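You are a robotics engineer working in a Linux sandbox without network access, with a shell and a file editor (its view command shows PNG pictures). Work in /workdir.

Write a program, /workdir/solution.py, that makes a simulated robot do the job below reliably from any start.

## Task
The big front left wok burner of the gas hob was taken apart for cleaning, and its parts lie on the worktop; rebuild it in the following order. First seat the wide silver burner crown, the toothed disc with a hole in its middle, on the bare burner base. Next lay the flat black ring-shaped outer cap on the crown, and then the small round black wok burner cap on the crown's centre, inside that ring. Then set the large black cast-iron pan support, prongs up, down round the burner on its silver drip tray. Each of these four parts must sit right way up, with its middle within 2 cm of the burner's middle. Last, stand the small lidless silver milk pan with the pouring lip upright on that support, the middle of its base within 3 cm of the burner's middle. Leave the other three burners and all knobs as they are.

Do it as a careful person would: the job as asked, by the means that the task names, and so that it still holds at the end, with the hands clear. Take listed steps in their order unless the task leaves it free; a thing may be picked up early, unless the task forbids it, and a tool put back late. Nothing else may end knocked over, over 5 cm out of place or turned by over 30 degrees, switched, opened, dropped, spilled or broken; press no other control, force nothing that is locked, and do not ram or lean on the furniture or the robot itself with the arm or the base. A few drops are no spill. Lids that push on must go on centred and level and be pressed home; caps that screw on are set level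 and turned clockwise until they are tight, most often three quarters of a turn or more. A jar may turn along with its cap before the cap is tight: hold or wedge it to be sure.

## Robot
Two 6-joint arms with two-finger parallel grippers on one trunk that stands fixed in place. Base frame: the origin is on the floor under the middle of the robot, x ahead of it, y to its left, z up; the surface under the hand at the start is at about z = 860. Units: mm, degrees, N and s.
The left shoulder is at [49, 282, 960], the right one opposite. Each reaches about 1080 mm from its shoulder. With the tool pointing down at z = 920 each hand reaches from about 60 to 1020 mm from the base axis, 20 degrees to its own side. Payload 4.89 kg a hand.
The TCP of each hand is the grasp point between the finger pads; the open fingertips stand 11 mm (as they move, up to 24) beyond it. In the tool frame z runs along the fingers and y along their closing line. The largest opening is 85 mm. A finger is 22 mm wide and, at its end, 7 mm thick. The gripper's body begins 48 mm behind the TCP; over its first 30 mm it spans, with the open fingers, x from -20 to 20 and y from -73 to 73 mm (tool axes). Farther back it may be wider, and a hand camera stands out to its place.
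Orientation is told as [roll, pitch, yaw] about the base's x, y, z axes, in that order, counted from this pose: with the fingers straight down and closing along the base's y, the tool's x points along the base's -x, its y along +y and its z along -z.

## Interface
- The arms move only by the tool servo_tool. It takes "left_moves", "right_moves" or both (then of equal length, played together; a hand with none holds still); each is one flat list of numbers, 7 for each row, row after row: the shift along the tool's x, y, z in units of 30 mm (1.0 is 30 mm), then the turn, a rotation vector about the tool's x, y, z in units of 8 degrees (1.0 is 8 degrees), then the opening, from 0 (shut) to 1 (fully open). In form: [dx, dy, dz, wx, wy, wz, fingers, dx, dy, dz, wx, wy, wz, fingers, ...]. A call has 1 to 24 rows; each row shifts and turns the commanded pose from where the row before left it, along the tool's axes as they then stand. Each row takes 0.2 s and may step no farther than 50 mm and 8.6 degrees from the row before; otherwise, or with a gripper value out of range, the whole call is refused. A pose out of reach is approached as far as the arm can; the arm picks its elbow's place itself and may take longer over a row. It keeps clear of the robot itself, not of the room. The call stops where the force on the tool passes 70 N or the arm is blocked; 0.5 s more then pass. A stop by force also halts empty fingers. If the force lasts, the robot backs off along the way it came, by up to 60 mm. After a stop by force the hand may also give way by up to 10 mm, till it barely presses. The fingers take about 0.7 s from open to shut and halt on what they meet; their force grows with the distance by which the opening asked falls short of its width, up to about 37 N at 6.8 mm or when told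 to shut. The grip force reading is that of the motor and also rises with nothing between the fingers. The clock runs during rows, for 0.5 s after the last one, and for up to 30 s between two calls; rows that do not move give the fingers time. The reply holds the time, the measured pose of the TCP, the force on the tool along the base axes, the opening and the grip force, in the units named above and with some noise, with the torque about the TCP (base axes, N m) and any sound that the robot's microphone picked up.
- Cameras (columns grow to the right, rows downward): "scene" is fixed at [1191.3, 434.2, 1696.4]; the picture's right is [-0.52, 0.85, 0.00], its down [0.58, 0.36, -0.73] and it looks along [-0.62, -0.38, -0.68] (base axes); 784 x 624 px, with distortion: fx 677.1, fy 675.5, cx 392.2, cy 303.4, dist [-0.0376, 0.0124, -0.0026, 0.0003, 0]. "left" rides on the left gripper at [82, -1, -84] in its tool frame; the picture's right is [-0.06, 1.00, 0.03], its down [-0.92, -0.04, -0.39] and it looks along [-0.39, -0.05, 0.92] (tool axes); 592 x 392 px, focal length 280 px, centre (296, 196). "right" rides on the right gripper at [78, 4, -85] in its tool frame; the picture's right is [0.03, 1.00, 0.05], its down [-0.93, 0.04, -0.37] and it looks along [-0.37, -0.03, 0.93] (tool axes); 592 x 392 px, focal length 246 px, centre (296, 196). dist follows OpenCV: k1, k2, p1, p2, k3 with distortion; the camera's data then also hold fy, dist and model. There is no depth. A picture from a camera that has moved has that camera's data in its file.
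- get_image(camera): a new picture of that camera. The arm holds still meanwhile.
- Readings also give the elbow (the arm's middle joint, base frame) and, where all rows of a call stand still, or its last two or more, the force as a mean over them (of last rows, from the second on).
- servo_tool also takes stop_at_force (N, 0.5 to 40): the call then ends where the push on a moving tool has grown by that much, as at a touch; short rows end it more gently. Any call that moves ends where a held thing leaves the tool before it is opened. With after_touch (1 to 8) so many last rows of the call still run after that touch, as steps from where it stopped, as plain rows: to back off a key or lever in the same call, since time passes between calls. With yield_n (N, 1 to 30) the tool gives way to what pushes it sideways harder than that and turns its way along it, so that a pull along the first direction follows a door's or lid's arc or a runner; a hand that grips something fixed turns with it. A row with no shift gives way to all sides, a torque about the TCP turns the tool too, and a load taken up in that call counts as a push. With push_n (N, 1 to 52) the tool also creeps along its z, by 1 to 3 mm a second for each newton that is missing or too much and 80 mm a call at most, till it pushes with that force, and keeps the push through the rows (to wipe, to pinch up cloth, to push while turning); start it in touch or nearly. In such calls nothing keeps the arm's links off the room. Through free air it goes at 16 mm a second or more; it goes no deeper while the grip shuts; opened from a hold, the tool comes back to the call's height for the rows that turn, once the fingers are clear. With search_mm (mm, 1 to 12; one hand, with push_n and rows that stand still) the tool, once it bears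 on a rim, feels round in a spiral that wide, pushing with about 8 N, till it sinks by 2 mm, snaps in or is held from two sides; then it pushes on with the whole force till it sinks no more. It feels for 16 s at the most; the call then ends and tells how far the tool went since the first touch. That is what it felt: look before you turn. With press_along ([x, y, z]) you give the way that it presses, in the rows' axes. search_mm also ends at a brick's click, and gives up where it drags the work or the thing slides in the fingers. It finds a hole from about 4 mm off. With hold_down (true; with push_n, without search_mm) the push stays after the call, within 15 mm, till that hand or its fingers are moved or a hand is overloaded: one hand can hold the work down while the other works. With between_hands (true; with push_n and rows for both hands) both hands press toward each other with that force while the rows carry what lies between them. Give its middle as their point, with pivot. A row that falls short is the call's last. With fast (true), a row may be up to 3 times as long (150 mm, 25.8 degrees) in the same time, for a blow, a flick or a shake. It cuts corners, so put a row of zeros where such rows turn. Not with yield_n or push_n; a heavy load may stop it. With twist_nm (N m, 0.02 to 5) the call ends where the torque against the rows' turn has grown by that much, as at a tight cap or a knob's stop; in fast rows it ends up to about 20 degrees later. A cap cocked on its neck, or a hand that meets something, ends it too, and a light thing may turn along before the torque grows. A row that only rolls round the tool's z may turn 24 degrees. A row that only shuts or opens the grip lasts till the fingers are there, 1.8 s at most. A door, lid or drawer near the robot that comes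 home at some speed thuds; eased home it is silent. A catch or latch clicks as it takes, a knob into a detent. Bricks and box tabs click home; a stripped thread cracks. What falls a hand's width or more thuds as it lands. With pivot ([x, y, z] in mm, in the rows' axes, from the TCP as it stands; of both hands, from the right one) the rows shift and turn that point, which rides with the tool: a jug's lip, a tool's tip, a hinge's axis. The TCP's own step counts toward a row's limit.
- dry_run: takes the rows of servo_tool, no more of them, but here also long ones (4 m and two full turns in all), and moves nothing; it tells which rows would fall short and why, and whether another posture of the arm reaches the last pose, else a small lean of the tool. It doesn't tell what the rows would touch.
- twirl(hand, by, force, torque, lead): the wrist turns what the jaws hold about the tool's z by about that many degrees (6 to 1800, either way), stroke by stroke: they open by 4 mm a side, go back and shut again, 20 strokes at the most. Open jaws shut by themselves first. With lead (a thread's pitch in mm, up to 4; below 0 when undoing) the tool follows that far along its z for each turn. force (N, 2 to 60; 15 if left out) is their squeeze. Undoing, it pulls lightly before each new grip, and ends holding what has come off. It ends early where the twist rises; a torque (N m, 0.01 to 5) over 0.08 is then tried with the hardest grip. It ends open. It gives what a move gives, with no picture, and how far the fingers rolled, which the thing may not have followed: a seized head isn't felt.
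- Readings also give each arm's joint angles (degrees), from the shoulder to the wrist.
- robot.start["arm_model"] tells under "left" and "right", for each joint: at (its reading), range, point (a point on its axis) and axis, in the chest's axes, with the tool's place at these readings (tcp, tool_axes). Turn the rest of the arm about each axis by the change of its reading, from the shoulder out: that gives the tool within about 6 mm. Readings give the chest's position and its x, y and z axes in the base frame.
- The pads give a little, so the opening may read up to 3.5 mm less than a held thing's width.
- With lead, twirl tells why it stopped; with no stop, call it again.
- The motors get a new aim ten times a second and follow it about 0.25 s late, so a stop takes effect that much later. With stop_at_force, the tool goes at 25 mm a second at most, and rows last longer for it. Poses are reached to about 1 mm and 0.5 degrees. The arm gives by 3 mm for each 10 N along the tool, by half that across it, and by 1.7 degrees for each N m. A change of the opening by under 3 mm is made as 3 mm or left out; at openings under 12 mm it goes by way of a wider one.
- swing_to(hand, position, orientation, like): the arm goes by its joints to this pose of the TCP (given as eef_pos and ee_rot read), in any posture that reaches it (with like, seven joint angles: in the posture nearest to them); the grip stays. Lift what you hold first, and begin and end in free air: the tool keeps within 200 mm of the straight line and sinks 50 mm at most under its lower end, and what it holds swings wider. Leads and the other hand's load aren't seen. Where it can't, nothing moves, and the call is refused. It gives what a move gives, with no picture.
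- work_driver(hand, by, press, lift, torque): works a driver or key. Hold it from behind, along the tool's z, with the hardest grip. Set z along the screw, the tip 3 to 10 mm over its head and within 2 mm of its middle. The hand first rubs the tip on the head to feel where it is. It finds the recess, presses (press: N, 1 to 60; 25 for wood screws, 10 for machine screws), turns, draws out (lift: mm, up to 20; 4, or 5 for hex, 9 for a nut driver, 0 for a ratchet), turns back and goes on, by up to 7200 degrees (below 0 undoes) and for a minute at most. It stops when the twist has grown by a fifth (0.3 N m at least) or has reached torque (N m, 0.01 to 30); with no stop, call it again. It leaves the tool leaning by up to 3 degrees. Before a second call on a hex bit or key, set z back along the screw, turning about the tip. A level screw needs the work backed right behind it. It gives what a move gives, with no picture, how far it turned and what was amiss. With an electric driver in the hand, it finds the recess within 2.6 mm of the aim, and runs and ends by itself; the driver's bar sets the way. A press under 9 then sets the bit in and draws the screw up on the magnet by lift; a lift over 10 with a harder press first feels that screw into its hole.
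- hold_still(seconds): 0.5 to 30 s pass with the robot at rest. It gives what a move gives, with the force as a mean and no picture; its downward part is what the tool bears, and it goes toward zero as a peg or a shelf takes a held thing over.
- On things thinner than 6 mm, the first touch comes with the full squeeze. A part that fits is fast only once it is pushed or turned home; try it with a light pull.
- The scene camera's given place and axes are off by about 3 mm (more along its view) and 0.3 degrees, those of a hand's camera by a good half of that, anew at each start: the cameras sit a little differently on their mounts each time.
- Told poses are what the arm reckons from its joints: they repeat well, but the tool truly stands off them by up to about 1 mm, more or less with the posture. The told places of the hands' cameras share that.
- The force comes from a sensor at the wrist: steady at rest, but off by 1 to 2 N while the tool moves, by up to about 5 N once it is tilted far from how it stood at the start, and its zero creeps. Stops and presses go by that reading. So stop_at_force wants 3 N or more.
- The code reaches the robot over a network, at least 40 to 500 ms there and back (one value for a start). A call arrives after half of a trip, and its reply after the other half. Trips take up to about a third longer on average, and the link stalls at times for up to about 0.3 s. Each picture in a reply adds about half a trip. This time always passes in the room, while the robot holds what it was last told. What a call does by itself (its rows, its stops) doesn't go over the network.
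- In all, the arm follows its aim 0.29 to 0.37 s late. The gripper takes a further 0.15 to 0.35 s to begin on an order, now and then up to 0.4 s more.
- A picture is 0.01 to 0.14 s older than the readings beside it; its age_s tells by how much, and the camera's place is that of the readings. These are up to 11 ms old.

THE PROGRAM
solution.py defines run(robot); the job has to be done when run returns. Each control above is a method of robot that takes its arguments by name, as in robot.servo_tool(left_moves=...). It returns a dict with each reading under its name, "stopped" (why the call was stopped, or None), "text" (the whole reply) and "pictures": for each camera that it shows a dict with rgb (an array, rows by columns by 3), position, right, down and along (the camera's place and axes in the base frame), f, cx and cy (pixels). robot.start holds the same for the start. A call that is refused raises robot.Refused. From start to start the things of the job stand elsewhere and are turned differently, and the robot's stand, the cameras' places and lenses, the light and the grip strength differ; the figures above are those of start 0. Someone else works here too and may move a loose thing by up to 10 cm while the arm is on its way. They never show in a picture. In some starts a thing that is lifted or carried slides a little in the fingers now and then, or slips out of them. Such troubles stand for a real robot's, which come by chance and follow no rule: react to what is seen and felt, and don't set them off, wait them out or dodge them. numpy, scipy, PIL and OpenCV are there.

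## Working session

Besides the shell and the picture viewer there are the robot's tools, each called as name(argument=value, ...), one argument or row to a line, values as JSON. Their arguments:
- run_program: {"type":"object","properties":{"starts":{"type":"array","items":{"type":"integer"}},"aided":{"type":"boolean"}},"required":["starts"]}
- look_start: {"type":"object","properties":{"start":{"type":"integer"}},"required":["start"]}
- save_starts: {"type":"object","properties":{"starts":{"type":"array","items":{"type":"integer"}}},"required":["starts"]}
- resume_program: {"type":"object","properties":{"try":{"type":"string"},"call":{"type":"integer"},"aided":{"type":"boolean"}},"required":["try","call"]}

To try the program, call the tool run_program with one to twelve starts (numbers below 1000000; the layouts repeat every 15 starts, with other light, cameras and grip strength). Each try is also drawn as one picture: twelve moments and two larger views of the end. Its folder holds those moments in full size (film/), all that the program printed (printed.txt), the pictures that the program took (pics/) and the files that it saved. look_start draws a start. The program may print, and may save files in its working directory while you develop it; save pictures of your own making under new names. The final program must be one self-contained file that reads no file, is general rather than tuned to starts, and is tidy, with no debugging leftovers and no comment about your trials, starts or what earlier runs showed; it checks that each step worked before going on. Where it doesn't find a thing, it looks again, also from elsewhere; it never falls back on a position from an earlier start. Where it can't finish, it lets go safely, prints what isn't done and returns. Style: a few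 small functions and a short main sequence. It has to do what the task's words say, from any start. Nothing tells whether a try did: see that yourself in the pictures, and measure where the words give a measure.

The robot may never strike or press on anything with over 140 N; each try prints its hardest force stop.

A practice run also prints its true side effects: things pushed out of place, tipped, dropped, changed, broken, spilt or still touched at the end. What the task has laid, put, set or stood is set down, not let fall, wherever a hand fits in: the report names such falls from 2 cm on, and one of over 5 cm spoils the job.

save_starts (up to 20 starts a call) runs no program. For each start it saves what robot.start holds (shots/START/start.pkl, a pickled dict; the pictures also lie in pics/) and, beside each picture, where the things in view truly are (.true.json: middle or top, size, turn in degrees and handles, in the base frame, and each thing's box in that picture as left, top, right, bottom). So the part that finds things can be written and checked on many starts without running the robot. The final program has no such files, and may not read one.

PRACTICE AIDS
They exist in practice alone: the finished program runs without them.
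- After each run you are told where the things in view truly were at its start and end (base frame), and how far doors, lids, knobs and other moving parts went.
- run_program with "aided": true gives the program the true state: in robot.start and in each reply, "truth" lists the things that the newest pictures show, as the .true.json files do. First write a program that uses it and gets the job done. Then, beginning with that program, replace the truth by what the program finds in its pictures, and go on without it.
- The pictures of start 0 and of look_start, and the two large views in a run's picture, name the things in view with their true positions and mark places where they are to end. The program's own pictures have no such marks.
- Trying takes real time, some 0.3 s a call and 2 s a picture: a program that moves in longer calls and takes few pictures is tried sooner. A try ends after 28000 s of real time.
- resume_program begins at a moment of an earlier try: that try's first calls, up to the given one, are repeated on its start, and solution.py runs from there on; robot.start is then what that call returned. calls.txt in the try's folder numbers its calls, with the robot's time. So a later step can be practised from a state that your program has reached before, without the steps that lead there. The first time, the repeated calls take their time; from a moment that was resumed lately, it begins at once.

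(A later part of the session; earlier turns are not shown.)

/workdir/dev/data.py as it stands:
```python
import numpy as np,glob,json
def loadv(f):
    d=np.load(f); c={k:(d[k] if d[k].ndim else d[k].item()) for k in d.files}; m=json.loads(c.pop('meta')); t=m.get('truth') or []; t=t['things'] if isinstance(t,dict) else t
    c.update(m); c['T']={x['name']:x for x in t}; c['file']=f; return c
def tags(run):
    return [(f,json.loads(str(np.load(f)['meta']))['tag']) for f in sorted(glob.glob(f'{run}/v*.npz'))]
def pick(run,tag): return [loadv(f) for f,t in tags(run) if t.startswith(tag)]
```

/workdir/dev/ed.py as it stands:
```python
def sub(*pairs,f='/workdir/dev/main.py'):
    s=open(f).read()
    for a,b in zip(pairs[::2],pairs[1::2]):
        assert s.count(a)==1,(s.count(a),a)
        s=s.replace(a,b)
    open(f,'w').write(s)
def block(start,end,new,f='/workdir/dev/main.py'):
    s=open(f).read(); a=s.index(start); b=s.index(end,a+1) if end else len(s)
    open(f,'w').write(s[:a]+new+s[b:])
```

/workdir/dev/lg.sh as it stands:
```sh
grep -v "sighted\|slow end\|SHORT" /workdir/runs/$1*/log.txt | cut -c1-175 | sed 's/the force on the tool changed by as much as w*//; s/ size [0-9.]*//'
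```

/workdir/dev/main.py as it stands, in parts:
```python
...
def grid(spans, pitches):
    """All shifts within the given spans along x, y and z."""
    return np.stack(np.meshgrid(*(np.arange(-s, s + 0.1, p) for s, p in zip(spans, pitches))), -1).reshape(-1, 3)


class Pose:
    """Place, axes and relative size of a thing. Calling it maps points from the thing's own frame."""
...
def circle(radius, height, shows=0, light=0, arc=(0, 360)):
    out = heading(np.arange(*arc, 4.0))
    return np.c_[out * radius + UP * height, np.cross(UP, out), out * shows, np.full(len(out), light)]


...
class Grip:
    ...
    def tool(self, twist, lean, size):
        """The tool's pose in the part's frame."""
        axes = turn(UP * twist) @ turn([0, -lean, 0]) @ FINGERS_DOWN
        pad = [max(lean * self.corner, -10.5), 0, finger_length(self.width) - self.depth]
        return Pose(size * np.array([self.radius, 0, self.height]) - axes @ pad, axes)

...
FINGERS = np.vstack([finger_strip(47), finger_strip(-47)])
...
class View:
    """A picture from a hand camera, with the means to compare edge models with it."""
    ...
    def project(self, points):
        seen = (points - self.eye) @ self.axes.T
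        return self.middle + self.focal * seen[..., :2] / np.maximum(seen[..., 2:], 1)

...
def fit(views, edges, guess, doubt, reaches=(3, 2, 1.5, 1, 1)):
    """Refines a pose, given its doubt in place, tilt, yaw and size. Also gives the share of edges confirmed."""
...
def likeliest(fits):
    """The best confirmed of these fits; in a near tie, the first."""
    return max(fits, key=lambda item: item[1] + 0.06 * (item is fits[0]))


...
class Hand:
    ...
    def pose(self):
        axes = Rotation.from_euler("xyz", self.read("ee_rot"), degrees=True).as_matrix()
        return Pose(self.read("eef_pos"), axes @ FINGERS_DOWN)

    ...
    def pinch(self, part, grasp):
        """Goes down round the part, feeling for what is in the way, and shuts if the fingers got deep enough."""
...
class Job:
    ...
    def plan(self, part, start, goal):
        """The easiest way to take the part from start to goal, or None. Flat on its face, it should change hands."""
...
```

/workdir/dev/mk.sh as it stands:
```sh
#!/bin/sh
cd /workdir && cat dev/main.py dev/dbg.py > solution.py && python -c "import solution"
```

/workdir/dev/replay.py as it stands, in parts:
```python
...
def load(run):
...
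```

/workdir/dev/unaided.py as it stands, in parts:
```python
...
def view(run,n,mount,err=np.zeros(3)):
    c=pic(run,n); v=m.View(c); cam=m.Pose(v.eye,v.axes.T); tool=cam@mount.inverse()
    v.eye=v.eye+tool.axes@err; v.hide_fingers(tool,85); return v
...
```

View /tmp/a.png

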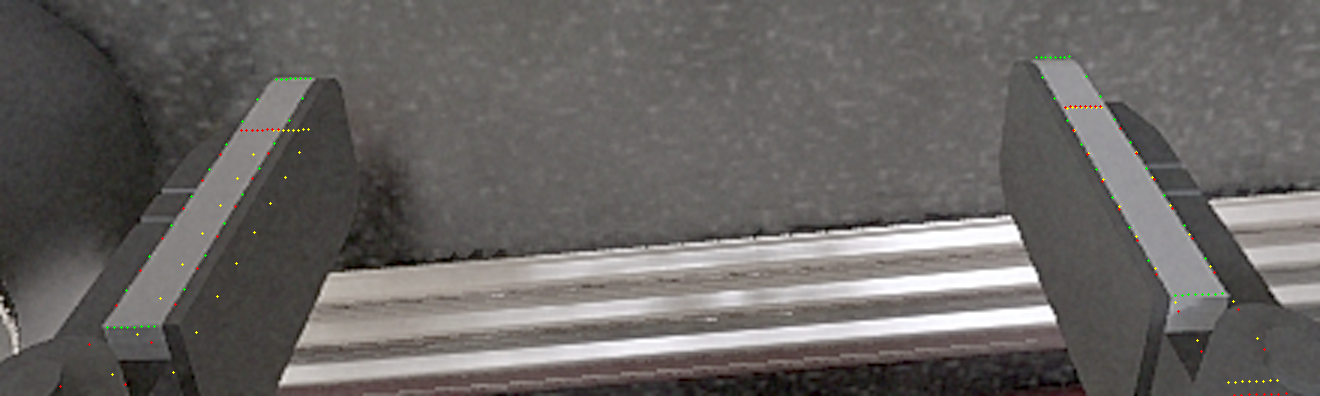

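```bash
cd /workdir/dev && cat > t22.py <<'E'
import pickle,glob,time,numpy as np,main as m
from multiprocessing import Pool
W=(12,8,5,3,2,1.5)
def old(v,tool): return m.fit([v],m.FINGERS,tool,(4,0,0,0),W)
def multi(v,tool): return m.likeliest([m.fit([v],m.FINGERS,tool+tool.axes[:,2]*d,(4,0,0,0),W) for d in (0,-4,4,-8,8)])
def multi2(v,tool): return max((m.fit([v],m.FINGERS,tool+tool.axes@d,(4,0,0,0),W) for d in m.grid((3,3,8),(6,6,4))),key=lambda x:x[1])
def multi3(v,tool): return max((m.fit([v],m.FINGERS,tool+tool.axes@d,(4,0,0,0),W) for d in m.grid((3,3,6),(6,6,6))),key=lambda x:x[1])
M=(old,multi,multi2,multi3)
def f(p):
    st=pickle.load(open(p,'rb')); rng=np.random.default_rng(int(p.split('/')[2]))
    class R: start=st
    out=[]
    for h in m.Job(R).hands:
        v=m.View(st['pictures'][h.side]); tool=h.pose; ref,sh=multi2(v,tool); bad=np.zeros(len(M)); T=bad*0
        for k in range(12):
            t=ref+rng.normal(0,1,3)*[2.5,2.5,5]
            for i,g in enumerate(M):
                t0=time.process_time(); bad[i]+=np.linalg.norm(g(v,t)[0].point-ref.point)>0.7; T[i]=time.process_time()-t0
        out.append([*((tool.point-ref.point)@tool.axes),sh,np.linalg.norm(old(v,tool)[0].point-ref.point),*bad,*T])
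    return out
with Pool(6) as P: a=np.vstack(P.map(f,sorted(glob.glob('../shots/*/start.pkl'))))
np.set_printoptions(precision=2,suppress=True,linewidth=200)
print(len(a),'err sd',a[:,:3].std(0),'max',abs(a[:,:3]).max(0),'share',np.sort(a[:,3])[:6],'old-vs-ref',np.sort(a[:,4])[-5:]); print('bad of',12*len(a),a[:,5:9].sum(0),'time',a[:,9:].mean(0))
E
python t22.py
```

```text
86 err sd [1.24 1.11 2.42] max [4.09 2.71 6.42] share [0.67 0.67 0.68 0.69 0.69 0.7 ] old-vs-ref [0.07 0.1  0.18 3.72 9.13]
bad of 1032 [169.  30.  15.  13.] time [0.   0.02 0.08 0.05]
```

```bash
cd /workdir/dev && cat > t23.py <<'E'
import pickle,glob,numpy as np,main as m
from multiprocessing import Pool
W=(12,8,5,3,2,1.5)
def allf(v,tool): return [m.fit([v],m.FINGERS,tool+tool.axes@d,(4,0,0,0),W) for d in m.grid((3,3,6),(6,6,6))]
def f(p):
    st=pickle.load(open(p,'rb')); rng=np.random.default_rng(int(p.split('/')[2])); o=[]
    class R: start=st
    for h in m.Job(R).hands:
        v=m.View(st['pictures'][h.side]); tool=h.pose; fs=allf(v,tool); ref,sh=max(fs,key=lambda x:x[1])
        E=lambda q:((tool.point-q.point)@tool.axes).round(1)
        a,s=m.fit([v],m.FINGERS,tool,(4,0,0,0),W)
        if np.linalg.norm(a.point-ref.point)>.5: o.append(f'{p[9:-10]} {h.side} OLD {E(a)} {s:.2f} ref {E(ref)} {sh:.2f}')
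        rivals=[(s,q) for q,s in fs if np.linalg.norm(q.point-ref.point)>.7 and s>sh-0.05]
        if rivals: s,q=max(rivals,key=lambda x:x[0]); o.append(f'{p[9:-10]} {h.side} rival {E(q)} {s:.2f} ref {E(ref)} {sh:.2f}')
    return o
with Pool(6) as P:
    for o in P.map(f,sorted(glob.glob('../shots/*/start.pkl'))):
        for l in o: print(l)
E
python t23.py
```

```text
1007 right rival [-2.2  0.1 -2.7] 0.68 ref [-2.3  0.1  1.1] 0.69
30006 right OLD [-2.7  1.7  3.1] 0.61 ref [-2.7  1.7 -6. ] 0.85
```

```bash
cd /workdir/dev && python - <<'E'
import pickle,numpy as np,main as m,cv2
st=pickle.load(open('../shots/1007/start.pkl','rb'))
class R: start=st
h=m.Job(R).hands[1]; c=st['pictures']['right']; v=m.View(c); tool=h.pose
im=cv2.resize(c['rgb'][240:,80:540,::-1].copy(),None,fx=2.5,fy=2.5,interpolation=cv2.INTER_CUBIC); im=np.clip(255*(im/255.)**0.6,0,255).astype(np.uint8)
for e,col in (([-2.2,.1,-2.7],(0,0,255)),([-2.3,.1,1.1],(0,255,0))):
    p=tool+-tool.axes@e
    for x,y in (v.project(p(m.FINGERS[:,:3]))+.5-[80,240])*2.5: cv2.circle(im,(int(x),int(y)),1,col,-1)
cv2.imwrite('/tmp/a.png',im)
E
```

```text
(no output)
```

View /tmp/a.png

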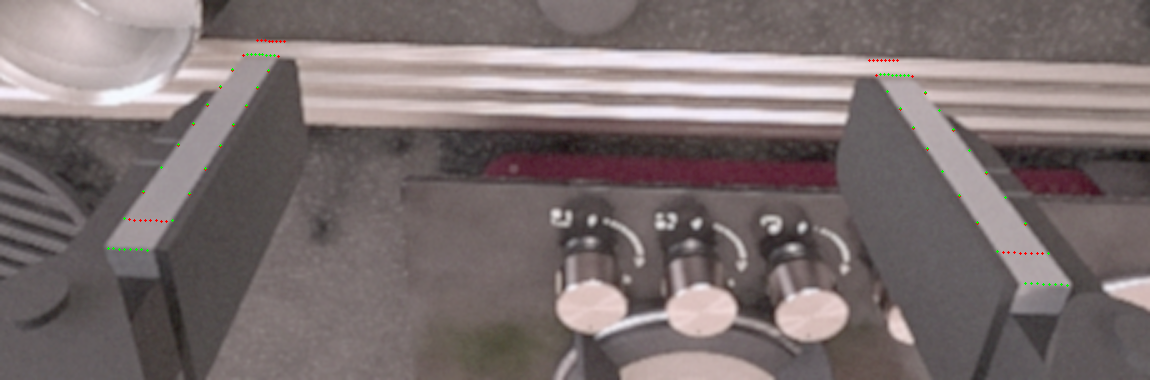

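```bash
cd /workdir/dev && python - <<'E'
from ed import sub,block
sub("        self.camera_errors = []\n","        self.finger_fits = []  # the open fingers' pose in the tool frame as the camera sees them, and how surely\n",
'''            seen = fit([view], FINGERS, tool, (4, 0, 0, 0), (12, 8, 5, 3, 2, 1.5))[0]
            self.camera_errors.append((tool.point - seen.point) @ tool.axes)
        view.eye += tool.axes @ np.median(self.camera_errors or [np.zeros(3)], axis=0)
''','''            for shift in grid((3, 3, 6), (6, 6, 6)):
                seen, share = fit([view], FINGERS, tool @ Pose(shift), (4, 0, 0, 0), (12, 8, 5, 3, 2, 1.5))
                if share > self.camera_share:
                    self.camera_error, self.camera_share = (tool.point - seen.point) @ tool.axes, share
        view.eye += tool.axes @ self.camera_error
''',
"        self.finger_fits = []  # the open fingers' pose in the tool frame as the camera sees them, and how surely\n",
"        self.camera_error, self.camera_share = np.zeros(3), 0  # from the best confirmed fit of the fingers\n",
'''        if share < 0.45 or np.linalg.norm(pose.point - plan.start.point) > 3.5:
            return None
        if not hand.pinch(part, grasp + (pose.point - plan.start.point) * [1, 1, 0]):''',
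'''        off = pose.point - plan.start.point
        if share < 0.45 or np.linalg.norm(off) > 12:
            return None
        off[2] -= np.clip(off[2], -2, 2)  # one view tells the height only roughly
        if not hand.pinch(part, grasp + off):''')
E
awk 'length>120' main.py; cat > t24.py <<'E'
import glob,numpy as np,main as m
from data import loadv
from multiprocessing import Pool
def f(run):
    best={};out=[]
    for p in sorted(glob.glob(run+'/v*.npz'))[:44]:
        c=loadv(p)
        if c['gap']<83.5: continue
        v=m.View(c); tool=m.Pose(c['tcp'],c['axes'])
        for shift in m.grid((3,3,6),(6,6,6)):
            seen,sh=m.fit([v],m.FINGERS,tool@m.Pose(shift),(4,0,0,0),(12,8,5,3,2,1.5))
            if sh>best.get(c['side'],(0,))[0]: best[c['side']]=sh,(tool.point-seen.point)@tool.axes
        if int(p[-7:-4])>7: out.append([*(best[c['side']][1]-(c['eye']-c['position'])@tool.axes),best[c['side']][0]])
    return np.array(out)
runs=[r for p in ('02[67]','031','037','042','024','019') for r in glob.glob(f'../runs/{p}_*') if glob.glob(r+'/v040.npz')]
with Pool(6) as P: a=np.vstack(P.map(f,runs))
np.set_printoptions(precision=2,suppress=True)
print(len(runs),len(a),'new-old mean',a.mean(0),'sd',a.std(0),'max',abs(a[:,:3]).max(0),'min share',a[:,3].min())
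E
python t24.py; cp main.py main_v12.py; ./mk.sh
```

```text
19 564 new-old mean [ 0.04 -0.01  0.06  0.98] sd [0.21 0.18 0.26 0.02] max [0.64 0.49 0.86] min share 0.851716935634613
```

run_program(
  starts=[30006],
  aided=true,
)

```text
start 30006: the program ran to its end; ended at 351 s after 168 calls; force stops 0; side effects: none; picture: runs/048_start30006/film.png
truly, at the start (base frame, mm): wok burner crown middle [511.0, 187.0, 878.0], turned -76.0 degrees; wok burner base top [882.0, 271.0, 934.0], turned -85.0 degrees; ring-shaped outer burner cap middle [518.0, -19.0, 866.0], turned 172.0 degrees; wok burner head top [511.0, 187.0, 883.0], turned -76.0 degrees; wok burner cap middle [500.0, -150.0, 868.0], turned -53.0 degrees; large pan support middle [492.0, 485.0, 891.0], turned 90.0 degrees; wok burner drip tray top [882.0, 271.0, 922.0], turned -85.0 degrees; milk pan middle [658.0, -273.0, 913.0], turned -83.0 degrees; wok burner top [492.0, 485.0, 919.0], turned 91.0 degrees; battery middle [745.0, 520.0, 894.0], turned -106.0 degrees; battery middle [822.0, 530.0, 894.0], turned -127.0 degrees; small burner knob middle [821.0, -80.0, 943.0], turned to 0.0 degrees (shut 0.0, open 180.0); back right burner knob middle [816.0, -20.0, 943.0], turned to 0.0 degrees (shut 0.0, open 180.0); small burner knob top middle [821.0, -80.0, 930.0], slid to -0.0 (shut 0.0, open 3.0); back right burner knob top middle [816.0, -20.0, 930.0], slid to -0.0 (shut 0.0, open 3.0); battery drawer middle [795.0, 276.0, 880.0], slid to 0.0 (shut 0.0, open 82.0)
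truly, at the end (base frame, mm): wok burner crown middle [882.0, 271.0, 948.0], turned -64.0 degrees; ring-shaped outer burner cap middle [882.0, 271.0, 953.0], turned -167.0 degrees; wok burner head top [882.0, 271.0, 953.0], turned -64.0 degrees; large pan support middle [883.0, 271.0, 949.0], turned 115.0 degrees; milk pan middle [844.0, 209.0, 1026.0], turned -120.0 degrees; wok burner top [883.0, 271.0, 977.0], turned 116.0 degrees; measuring jug middle [590.0, -764.0, 936.0], turned -27.0 degrees; sponge middle [470.0, 797.0, 880.0]
truly, parts that move: small burner knob turns from 0 (shut) to 180 (open) degrees: 0 at the start, 0 to 0 on the way, 0 at the end; back right burner knob turns from 0 (shut) to 180 (open) degrees: 0 at the start, 0 to 0 on the way, 0 at the end; small burner knob top slides from 0 (shut) to 3 (open) mm: -0 at the start, -0 to -0 on the way, -0 at the end; back right burner knob top slides from 0 (shut) to 3 (open) mm: -0 at the start, -0 to -0 on the way, -0 at the end; battery drawer slides from 0 (shut) to 82 (open) mm: 0 at the start, 0 to 0 on the way, 0 at the end; back left burner knob turns from 0 (shut) to 180 (open) degrees: 0 at the start, 0 to 0 on the way, 0 at the end; back left burner knob top slides from 0 (shut) to 3 (open) mm: -0 at the start, -0 to -0 on the way, -0 at the end; wok burner knob turns from 0 (shut) to 180 (open) degrees: 0 at the start, 0 to 0 on the way, 0 at the end
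end 350.4 s, 44 pictures
```

```bash
cd /workdir/dev && R=$(ls ../runs | tail -1) && sh lg.sh $R | grep "measure\|pre v\|SEATED\|take False" | cut -c1-140
```

```text
   36  measure v8 burner base [882.5 271.3 933.1] tilt 0.5 yaw -0 sh 0.85 | TRUE [882. 271. 934.] tilt None yaw -85.0
   44  measure v10 crown [511.3 187.6 862.7] tilt 0.4 yaw 17 sh 0.91 | TRUE [511.  187.  863.8] tilt 0 yaw -76.0
   54    pre v12 [-0.1 -0.4  0.1] 0.91
   92  measure v15 crown [882.4 271.5 932.5] tilt 0.5 yaw 121 sh 0.73 | TRUE [882.  271.  933.8] tilt 0 yaw -64.0
   92 SEATED crown [-0.1  0.2 -0.6] tilt 0.5
  105  measure v17 ring cap [517.4 -18.7 863.8] tilt 0.5 yaw 0 sh 0.95 | TRUE [518.  -19.  863.9] tilt 0 yaw 172.0
  116    pre v19 [ 1.3 -0.3 -1.6] 0.94
  157  measure v22 ring cap [882.5 271.5 950.2] tilt 0.2 yaw 80 sh 0.79 | TRUE [882.  271.  950.9] tilt 0 yaw -167.0
  157 SEATED ring cap [0.2 0.3 0.7] tilt 0.2
  168  measure v24 centre cap [ 499.8 -149.7  863.5] tilt 0.3 yaw 0 sh 0.98 | TRUE [ 500.  -150.   863.5] tilt 0 yaw -53.0
  180    pre v26 [ 1.2 -0.  -0.4] 0.97
  219  measure v29 centre cap [882.3 271.5 953.5] tilt 0.5 yaw -100 sh 0.77 | TRUE [882.  271.  953.5] tilt 0 yaw -19.0
  219  measure v29 ring cap [882.5 271.5 950.1] tilt 0.4 yaw 80 sh 0.78 | TRUE [882.  271.  950.9] tilt 0 yaw -167.0
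  219 SEATED centre cap [-0.   0.2  1. ] tilt 0.5
  227  measure v31 pan support [492.3 485.3 863.5] tilt 0.2 yaw 135 sh 0.83 | TRUE [492.  485.  863.2] tilt 0 yaw 90.0
  232    pre v33 [-0.5  0.5  0.2] 0.73
  276  measure v36 pan support [883.  271.2 921.2] tilt 0.3 yaw 160 sh 0.74 | TRUE [883.  271.  921.2] tilt 0 yaw 115.0
  276  measure v36 ring cap [882.5 271.9 949.8] tilt 0.6 yaw 80 sh 0.77 | TRUE [882.  271.  950.9] tilt 0 yaw -167.0
  276 SEATED pan support [ 0.5 -0.1  0.8] tilt 0.3
  289  measure v38 milk pan [ 651.9 -198.4  864.8] tilt 0.1 yaw -83 sh 0.69 | TRUE [ 651.7 -197.2  863.8] tilt 0 yaw -83.0
  295    pre v40 [ 0.4 -0.3  0.1] 0.85
  345  measure v43 milk pan [885.2 272.4 977.6] tilt 0.6 yaw -119 sh 0.84 | TRUE [884.6 273.3 976.8] tilt 0 yaw -120.0
  345 SEATED milk pan [2.1 1.2 1.5] tilt 0.6
```

```bash
cd /workdir && cp dev/main.py solution.py && wc solution.py && sed -n 1,400p solution.py
```

```text
  779  5035 40165 solution.py
"""Rebuilds the wok burner (crown, ring cap, centre cap, pan support) and stands the milk pan on it.

Things are found and measured by fitting models of their edges to the hand cameras' pictures.
Each one is measured again in the hand, lowered by touch and checked by eye before the next is fetched.
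Units: mm, degrees, N.
"""
import itertools
from dataclasses import dataclass, field

import cv2
import numpy as np
from scipy.spatial.transform import Rotation

UP = np.array([0.0, 0.0, 1.0])
FINGERS_DOWN = np.diag([-1.0, 1.0, -1.0])
FULLY_OPEN = 85.0
SQUEEZE = 12  # how far under a part's width the fingers are told to shut
BURNER_HEIGHT = 70  # top of the burner base above the worktop
HOB_FRONT = 180  # from the burner's middle to the strip in front of the hob


class Unfinished(Exception):
    """The job cannot go on."""


# ---------------------------------------------------------------- geometry

def heading(degrees):
    angle = np.radians(degrees)
    return np.stack([np.cos(angle), np.sin(angle), 0 * angle], -1)


def bearing(vector):
    return np.degrees(np.arctan2(vector[1], vector[0]))


def across(vector):
    """Horizontal length."""
    return np.hypot(vector[0], vector[1])


def turn(vector):
    return Rotation.from_rotvec(vector, degrees=True).as_matrix()


def turn_vector(axes):
    return Rotation.from_matrix(axes).as_rotvec(degrees=True)


def grid(spans, pitches):
    """All shifts within the given spans along x, y and z."""
    return np.stack(np.meshgrid(*(np.arange(-s, s + 0.1, p) for s, p in zip(spans, pitches))), -1).reshape(-1, 3)


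class Pose:
    """Place, axes and relative size of a thing. Calling it maps points from the thing's own frame."""

    def __init__(self, point=(0, 0, 0), axes=np.eye(3), size=1.0):
        self.point, self.axes, self.size = np.array(point, float), axes, size

    def __call__(self, points):
        return self.size * np.asarray(points) @ self.axes.T + self.point

    def __matmul__(self, other):
        return Pose(self.axes @ other.point + self.point, self.axes @ other.axes, other.size)

    def __add__(self, shift):
        return Pose(self.point + shift, self.axes, self.size)

    def at(self, height):
        return self + UP * (height - self.point[2])

    def inverse(self):
        return Pose(-self.point @ self.axes, self.axes.T)

    def turned(self, vector):
        return Pose(self.point, self.axes @ turn(vector), self.size)

    def changed(self, by):
        """Shifted, turned and resized (in percent) by these seven numbers."""
        return Pose(self.point + by[:3], self.axes @ turn(by[3:6]), self.size + by[6] / 100)

    @property
    def tilt(self):
        return np.degrees(np.arctan2(across(self.axes[:, 2]), self.axes[2, 2]))


# ---------------------------------------------------------------- models
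# An edge is a row of: point, direction, the side it shows to (zero: all) and 1 if it is lighter inside.

def circle(radius, height, shows=0, light=0, arc=(0, 360)):
    out = heading(np.arange(*arc, 4.0))
    return np.c_[out * radius + UP * height, np.cross(UP, out), out * shows, np.full(len(out), light)]


def line(start, end, count, shows=(0, 0, 0), light=0):
    way = np.subtract(end, start) / np.linalg.norm(np.subtract(end, start))
    return np.c_[np.linspace(start, end, count + 2)[1:-1], np.tile([*way, *shows, light], (count, 1))]


def bar(start, end, count, shows=(0, 0, 0)):
    """Both flanks of something that runs outward along x."""
    return np.vstack([line(np.multiply(start, [1, s, 1]), np.multiply(end, [1, s, 1]), count, shows) for s in (1, -1)])


def fourfold(edges):
    turned = [(edges[:, :9].reshape(-1, 3) @ turn(UP * angle)).reshape(-1, 9) for angle in (0, 90, 180, 270)]
    return np.c_[np.vstack(turned), np.tile(edges[:, 9], 4)]


def finger_strip(y):
    """The light flank of an open finger, in the tool frame."""
    corners = [(10.5, y - 2.65, -26.4), (10.5, y + 2.65, -26.4), (10.5, y + 2.65, 8.2), (10.5, y - 2.65, 8.2)]
    return np.vstack([line(corners[i - 1], corners[i], 8, light=1) for i in range(4)])


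def finger_length(gap):
    """How far the fingertips stand beyond the TCP."""
    return np.interp(gap, [12, 24, 35, 45, 60, 70, 85], [24.2, 23.8, 22.9, 21.7, 18.8, 16.2, 10.7])


@dataclass(frozen=True)
class Grip:
    radius: float  # the point between the pads: out from the part's middle
    height: float  # and above its foot
    depth: float  # how far the fingertips reach past that point
    width: float
    opening: float
    sides: tuple = tuple(range(0, 360, 15))
    twists: tuple = (90, -90)
    leans: tuple = tuple(range(-50, 31, 5))  # below zero, the camera rises
    corner: float = 0  # leaning pads hold a thin part toward their lower corner, by this much a degree
    feel: float = 0  # how much farther the fingers go down to feel for the surface under it

    def tool(self, twist, lean, size):
        """The tool's pose in the part's frame."""
        axes = turn(UP * twist) @ turn([0, -lean, 0]) @ FINGERS_DOWN
        pad = [max(lean * self.corner, -10.5), 0, finger_length(self.width) - self.depth]
        return Pose(size * np.array([self.radius, 0, self.height]) - axes @ pad, axes)

    def overturned(self, pose):
        """The part's pose, turned upside down about the level of the grip."""
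        return pose @ Pose(2 * self.height * UP, turn([180, 0, 0]), pose.size)


@dataclass(frozen=True, eq=False)
class Part:
    name: str
    radius: float
    height: float
    rims: np.ndarray  # its round edges
    face: np.ndarray  # where its colour shows
    lightness: tuple  # the range of that colour, relative to the dark worktop
    marks: np.ndarray = field(default_factory=lambda: np.zeros((0, 10)))  # the edges that tell its turn
    underside: np.ndarray = None  # the edges that it shows when it lies upside down
    grip: Grip = None
    seat: float = 0  # its foot above the burner base when in place
    travel: float = 44  # and when carried over the burner, with room to sag in the fingers
    rest: float = 0  # the fingers meet the crown this far before it is seated
    touch: float = 4  # the force at which it has arrived
    slack: float = 2.5  # how far above its seat that may be
    play: float = 3  # how far off its seat's middle it may be seen
    rise: float = 3  # and its rim off its height

    @property
    def edges(self):
        return np.vstack([self.rims, self.marks])


FINGERS = np.vstack([finger_strip(47), finger_strip(-47)])
BASE = Part("burner base", 96, 4, lightness=(1.8, 9), face=circle(80, -8),
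            rims=np.vstack([circle(95.5, -8, light=1), circle(69.3, -3, -1), circle(52.4, -0.2, -1)]))
CROWN = Part("crown", 56, 28, lightness=(1.8, 9), face=circle(42, 12),
             rims=np.vstack([circle(55.5, 18.5), circle(18.6, 24), circle(29.9, 24, -1)]),
             marks=fourfold(np.vstack([bar((30.5, 2.1, 27), (35.5, 2.1, 27), 3, shows=(-1, 0, 0)),
                                       line((35, -2, 27), (35, 2, 27), 3, shows=(-1, 0, 0))])),
             grip=Grip(36.5, 15, 8, 37.5, 58, twists=(-90,)),  # this twist keeps a finger off the igniter
             touch=5, rise=4.2)
RING = Part("ring cap", 60, 5, lightness=(0, 3), face=circle(48, 4),
            rims=np.vstack([circle(59.1, -0.4, 1), circle(59.1, 3.4, -1), circle(37, 3.9)]),
            underside=np.vstack([circle(60, 2.3, 1), circle(60, 4.2, -1), circle(36.4, 4.2)]),
            grip=Grip(47.3, 2, 1.3, 24.5, 42, corner=0.35, feel=5), seat=17, rest=7)
CAP = Part("centre cap", 30, 9, lightness=(0, 2.45), face=circle(24, 8), rims=circle(30, 6.5),
           underside=np.vstack([circle(30, 6.5), circle(16.8, 11)]),
           grip=Grip(0, 6, 2.7, 59.7, 73, corner=0.15), seat=20, rest=1.2)
SUPPORT = Part("pan support", 106, 56, lightness=(0, 2.45), face=circle(83, 14),
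               rims=np.vstack([circle(93, 9.3, 1), circle(92.8, 12, -1), circle(73, 14.6)]),
               marks=fourfold(bar((49, 3, 55.6), (106, 3, 55.6), 10)),
               grip=Grip(77.5, 50, 9, 57.5, 78, sides=(0, 90, 180, 270)),
               seat=-12, travel=52, touch=9, slack=3, play=5, rise=3.5)
PAN = Part("milk pan", 90, 72, lightness=(1.4, 9), face=circle(45, 71),
           rims=circle(69.3, 71, light=1, arc=(-60, 240)),
           marks=np.vstack([line((-34, -60.5, 71), (-10, -74, 71), 5), line((10, -74, 71), (34, -60.5, 71), 5),
                            bar((74, 9.5, 54), (90, 9.5, 58), 8), bar((110, 12, 63), (165, 15.5, 77), 8),
                            bar((165, 15.6, 77), (205, 15.6, 87), 6)]),
           grip=Grip(103, 61, 21, 24.8, 55, sides=(0,), twists=(0,), leans=(-38,)),
           seat=43.5, travel=80, touch=7, slack=7, play=12, rise=9)
PARTS = (CROWN, RING, CAP, SUPPORT, PAN)


# ---------------------------------------------------------------- seeing

def sample(image, pixels, how=cv2.INTER_LINEAR):
    values = cv2.remap(image, np.float32(pixels).reshape(len(pixels), -1, 2), None, how)
    return values.reshape(pixels.shape[:-1] + image.shape[2:])


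class View:
    """A picture from a hand camera, with the means to compare edge models with it."""

    def __init__(self, picture):
        self.eye = np.array(picture["position"], float)
        self.axes = np.array([picture[name] for name in ("right", "down", "along")])
        self.focal, self.middle = picture["f"], np.array([picture["cx"], picture["cy"]]) - 0.5
        self.grey = cv2.GaussianBlur(np.float32(picture["rgb"]).mean(2), (0, 0), 0.7)
        self.clear = np.ones_like(self.grey)
        rows, columns = np.indices(self.grey.shape)
        dx, dy = (cv2.Sobel(self.grey, cv2.CV_32F, i, 1 - i, scale=1 / 8) for i in (1, 0))
        dz = -(dx * (columns - self.middle[0]) + dy * (rows - self.middle[1])) / self.focal
        slope = np.dstack([dx, dy, dz]) @ (self.axes @ [1, 1j, 0])
        grain = slope ** 2 / (abs(slope) ** 2 + 9)  # edge direction in the level plane, as a doubled angle
        self.grain = cv2.GaussianBlur(np.float32(np.dstack([grain.real, grain.imag])), (0, 0), 0.7)

    def project(self, points):
        seen = (points - self.eye) @ self.axes.T
        return self.middle + self.focal * seen[..., :2] / np.maximum(seen[..., 2:], 1)

    def hide_fingers(self, tool, gap):
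        tip, pad = finger_length(gap), gap / 2
        sections = [(12, pad + 9, tip + 2), (13, pad + 11, tip - 36), (16, pad + 24, tip - 42), (22, 75, -62)]
        for side, first in itertools.product((1, -1), range(3)):
            corners = [(s * x, side * y, z) for x, outer, z in sections[first:first + 2]
                       for y in (pad - 1, outer) for s in (1, -1)]
            cv2.fillConvexPoly(self.clear, cv2.convexHull(np.int32(self.project(tool(corners)))), 0)
        self.grain *= self.clear[..., None]

    def facing(self, edges, pose):
        return edges[np.sum(edges[:, 6:9] @ pose.axes.T * (self.eye - pose(edges[:, :3])), 1) >= 0]

    def agreement(self, edges, pose, shifts=np.zeros((1, 3))):
        """For each shift of the pose, how well the picture's edges run along the model's (at most 1)."""
        edges = self.facing(edges, pose)
        grain = -(edges[:, 3:6] @ pose.axes.T @ [1, 1j, 0]) ** 2
        weights, points = np.c_[grain.real, grain.imag].ravel() / len(edges), pose(edges[:, :3])
        return np.concatenate([sample(self.grain, self.project(points + some[:, None])).reshape(len(some), -1) @ weights
                               for some in np.array_split(shifts, len(shifts) // 1000 + 1)])

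    def match(self, edges, pose, reach):
        """The model's edge points in view, their normals, the miss to the picture's edges and how clear those are."""
        edges = self.facing(edges, pose)
        pixels = self.project(pose(edges[:, :3]))
        along = self.project(pose(edges[:, :3] + edges[:, 3:6])) - pixels
        along /= np.linalg.norm(along, axis=1, keepdims=True) + 1e-9
        normals = along[:, ::-1] * [-1, 1]
        steps = np.arange(-2 * reach - 1, 2 * reach + 1.1, 0.25)
        spots = pixels[:, None] + steps[:, None] * normals[:, None]
        grey = np.mean([sample(self.grey, spots + k * along[:, None], cv2.INTER_CUBIC) for k in (-1.5, 0, 1.5)], 0)
        fall = (grey[:, :-4] - grey[:, 4:]) * (sample(self.clear, spots)[:, 2:-2] > 0.99)
        fall = np.where(edges[:, 9:], np.maximum(fall, 0), abs(fall))
        peaks = fall[:, 1:-1] * (fall[:, 1:-1] > fall[:, :-2]) * (fall[:, 1:-1] >= fall[:, 2:])
        best = np.argmax(peaks * np.exp(-0.5 * (steps[3:-3] / reach) ** 2), 1)
        power = peaks[np.arange(len(best)), best] ** 2
        shown = sample(self.clear, pixels) > 0.99
        return edges[shown, :3], normals[shown], steps[3:-3][best][shown], (power / (power + 9))[shown]

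    def shows_colour(self, part, pose):
        """Whether the picture is as light or as dark there as this part."""
        pixels = self.project(pose(part.face[:, :3]))
        grey = sample(self.grey, pixels)[sample(self.clear, pixels) > 0.99]
        if len(grey) < 10:
            return False
        lightness = np.median(grey) / np.percentile(self.grey[self.clear > 0], 35)
        return part.lightness[0] < lightness < part.lightness[1]


def fit(views, edges, guess, doubt, reaches=(3, 2, 1.5, 1, 1)):
    """Refines a pose, given its doubt in place, tilt, yaw and size. Also gives the share of edges confirmed."""
    stiffness = (np.repeat(doubt, [3, 2, 1, 1]) + 1e-6) ** -2
    change = np.zeros(7)
    for reach in reaches:
        pose, nudged = guess.changed(change), [guess.changed(change + 0.01 * d) for d in np.eye(7)]
        terms, shares = [], []
        for view in views:
            points, normals, miss, clarity = view.match(edges, pose, reach)
            moves = np.array([view.project(other(points)) for other in nudged]) - view.project(pose(points))
            terms.append((np.sum(moves * normals, 2).T / 0.01, miss, clarity))
            shares.append(clarity @ (abs(miss) < 0.8) / max(len(miss), len(edges) / 4))
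        slopes, miss, clarity = map(np.concatenate, zip(*terms))
        step = np.zeros(7)
        for width in (2 * reach, reach, reach / 2, reach / 2):
            weighted = slopes.T * clarity / (1 + ((miss - slopes @ step) / width) ** 2) ** 2
            step = np.linalg.solve(weighted @ slopes + np.diag(stiffness), weighted @ miss - stiffness * change)
        change += step
    return guess.changed(change), min(shares)


def best_guesses(views, edges, guesses, shifts=np.zeros((1, 3))):
    """The guesses, each moved by the shift that suits it most, best first."""
    scores = np.array([sum(view.agreement(edges, guess, shifts) for view in views) for guess in guesses])
    return [guesses[i] + shifts[scores[i].argmax()] for i in np.argsort(-scores.max(1))]


def sightings(views, part, heights):
    """Places between these heights where at least two of the views show the part, likeliest first."""
    found = []
    for view in views:
        middle = view.eye + view.axes[2] * (np.mean(heights) - view.eye[2]) / view.axes[2, 2] - [50, 0, 0]
        shifts = grid((230, 400, np.ptp(heights) / 2), (4, 4, 28))
        scores, pixels = view.agreement(part.rims[::3], Pose(middle), shifts), view.project(middle + shifts)
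        for _ in range(4):
            best = scores.argmax()
            scores[np.linalg.norm(pixels - pixels[best], axis=1) < 20] = -1
            pose = fit([view], part.rims, Pose(middle + shifts[best]), (20, 2, 0, 0))[0]
            marks = [other.agreement(part.rims, pose, grid((8, 8, 0), (2, 2, 1))).max() * other.shows_colour(part, pose)
                     for other in views]
            found.append((sorted(marks)[-2], pose))
    return [pose for mark, pose in sorted(found, key=lambda item: -item[0]) if mark > 0.3]


def likely_turns(views, part, pose):
    """The pose at the best yaw within each sixth of a turn, best first."""
    if not len(part.marks):
        return [pose]
    sectors = [[pose.turned(UP * yaw) for yaw in range(first, first + 60)] for first in range(0, 360, 60)]
    return best_guesses(views, part.marks, [best_guesses(views, part.marks, poses)[0] for poses in sectors])


def likeliest(fits):
    """The best confirmed of these fits; in a near tie, the first."""
    return max(fits, key=lambda item: item[1] + 0.06 * (item is fits[0]))


def evidence(views, edges, pose):
    return len(edges) * sum(view.agreement(edges, pose)[0] for view in views)


def measure(views, part, guess, size_doubt):
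    """The part's pose in close views, or None if they do not show it near the guess.

    Without a doubt in size, the guess is where the part was set down, and most likely nearly right.
    """
    leaning = [guess.turned(heading(side) * tilt) for side in range(0, 360, 60) for tilt in (12, 24)]
    others = best_guesses(views, part.rims[::3], [guess] + leaning, grid((24, 24, 20), (2, 2, 4)))[:3]
    near = best_guesses(views, part.rims, [guess], grid((6, 6, 0), (1, 1, 1)))[0]
    fits = []
    for pose in [guess if size_doubt else near] + others:
        tilt_doubt = 1 if pose is near else 10
        pose = fit(views, part.edges, pose, (10, tilt_doubt, 0, size_doubt))[0]
        fits.append(likeliest([fit(views, part.edges, turned, (10, tilt_doubt, 2, size_doubt), (1.5, 1, 1))
                               for turned in likely_turns(views, part, pose)]))
    pose, share = likeliest(fits)
    if part.underside is not None:
        other, other_share = fit(views, part.underside, pose, (3, 3, 0, size_doubt))
        if evidence(views, part.underside, other) * other_share > 1.3 * evidence(views, part.edges, pose) * share:
            pose, share = part.grip.overturned(other), other_share
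    sure = share > 0.53 and abs(pose.size - 1) < 0.07 and any(view.shows_colour(part, pose) for view in views)
    return pose if sure else None


def measure_held(view, part, tool, held):
    """The part's pose in the tool frame, allowing for its having slid or swung between the pads; or None."""
    swung = [tool @ Pose(axes=turn(angles)) @ held for angles in grid((4, 18, 0), (2, 3, 1))]
    guesses = best_guesses([view], part.edges[::2], swung, grid((12, 0, 6), (0.75, 1, 1.5)) @ tool.axes.T)[:4]
    fits = [fit([view], part.edges, guess, (3, 1.5, 2, 0), (4, 3, 2, 1.5, 1, 1)) for guess in [tool @ held, *guesses]]
    pose, share = likeliest(fits)
    return tool.inverse() @ pose if share > 0.45 else None


# ---------------------------------------------------------------- moving

class Hand:
    def __init__(self, robot, side):
        self.robot, self.side, self.state = robot, side, robot.start
        self.base = np.add(robot.start["arm_model"][side]["point"][0], robot.start["chest position"])
        self.home = Pose([380, 560 * np.sign(self.base[1]), 1230], FINGERS_DOWN)
        self.opening = FULLY_OPEN
        self.camera_error, self.camera_share = np.zeros(3), 0  # from the best confirmed fit of the fingers

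    def read(self, name):
        return np.array(self.state[f"{self.side}_{name}"])

    @property
    def pose(self):
        axes = Rotation.from_euler("xyz", self.read("ee_rot"), degrees=True).as_matrix()
        return Pose(self.read("eef_pos"), axes @ FINGERS_DOWN)

    def squeezes(self):
        return self.read("finger_gap") > self.opening + 4

    def holds(self, part):
        return self.squeezes() and self.read("finger_force") > 8 and abs(self.read("finger_gap") - part.grip.width) < 6

    def posture(self, pose):
        """The bearing of the arm's plane, its stretch, the wrist's roll and its height over the shoulder."""
        wrist = pose.point - 242 * pose.axes[:, 2] - self.base
        plane = bearing(wrist) + np.sign(self.base[1]) * np.degrees(np.arcsin(min(1, 134 / across(wrist))))
        link = np.cross(pose.axes[:, 2], heading(plane + 90))
        link /= np.linalg.norm(link)
        forearm = wrist - 100 * link
        return plane, np.hypot(forearm @ heading(plane), forearm[2]), bearing(-link @ pose.axes), forearm[2]
```

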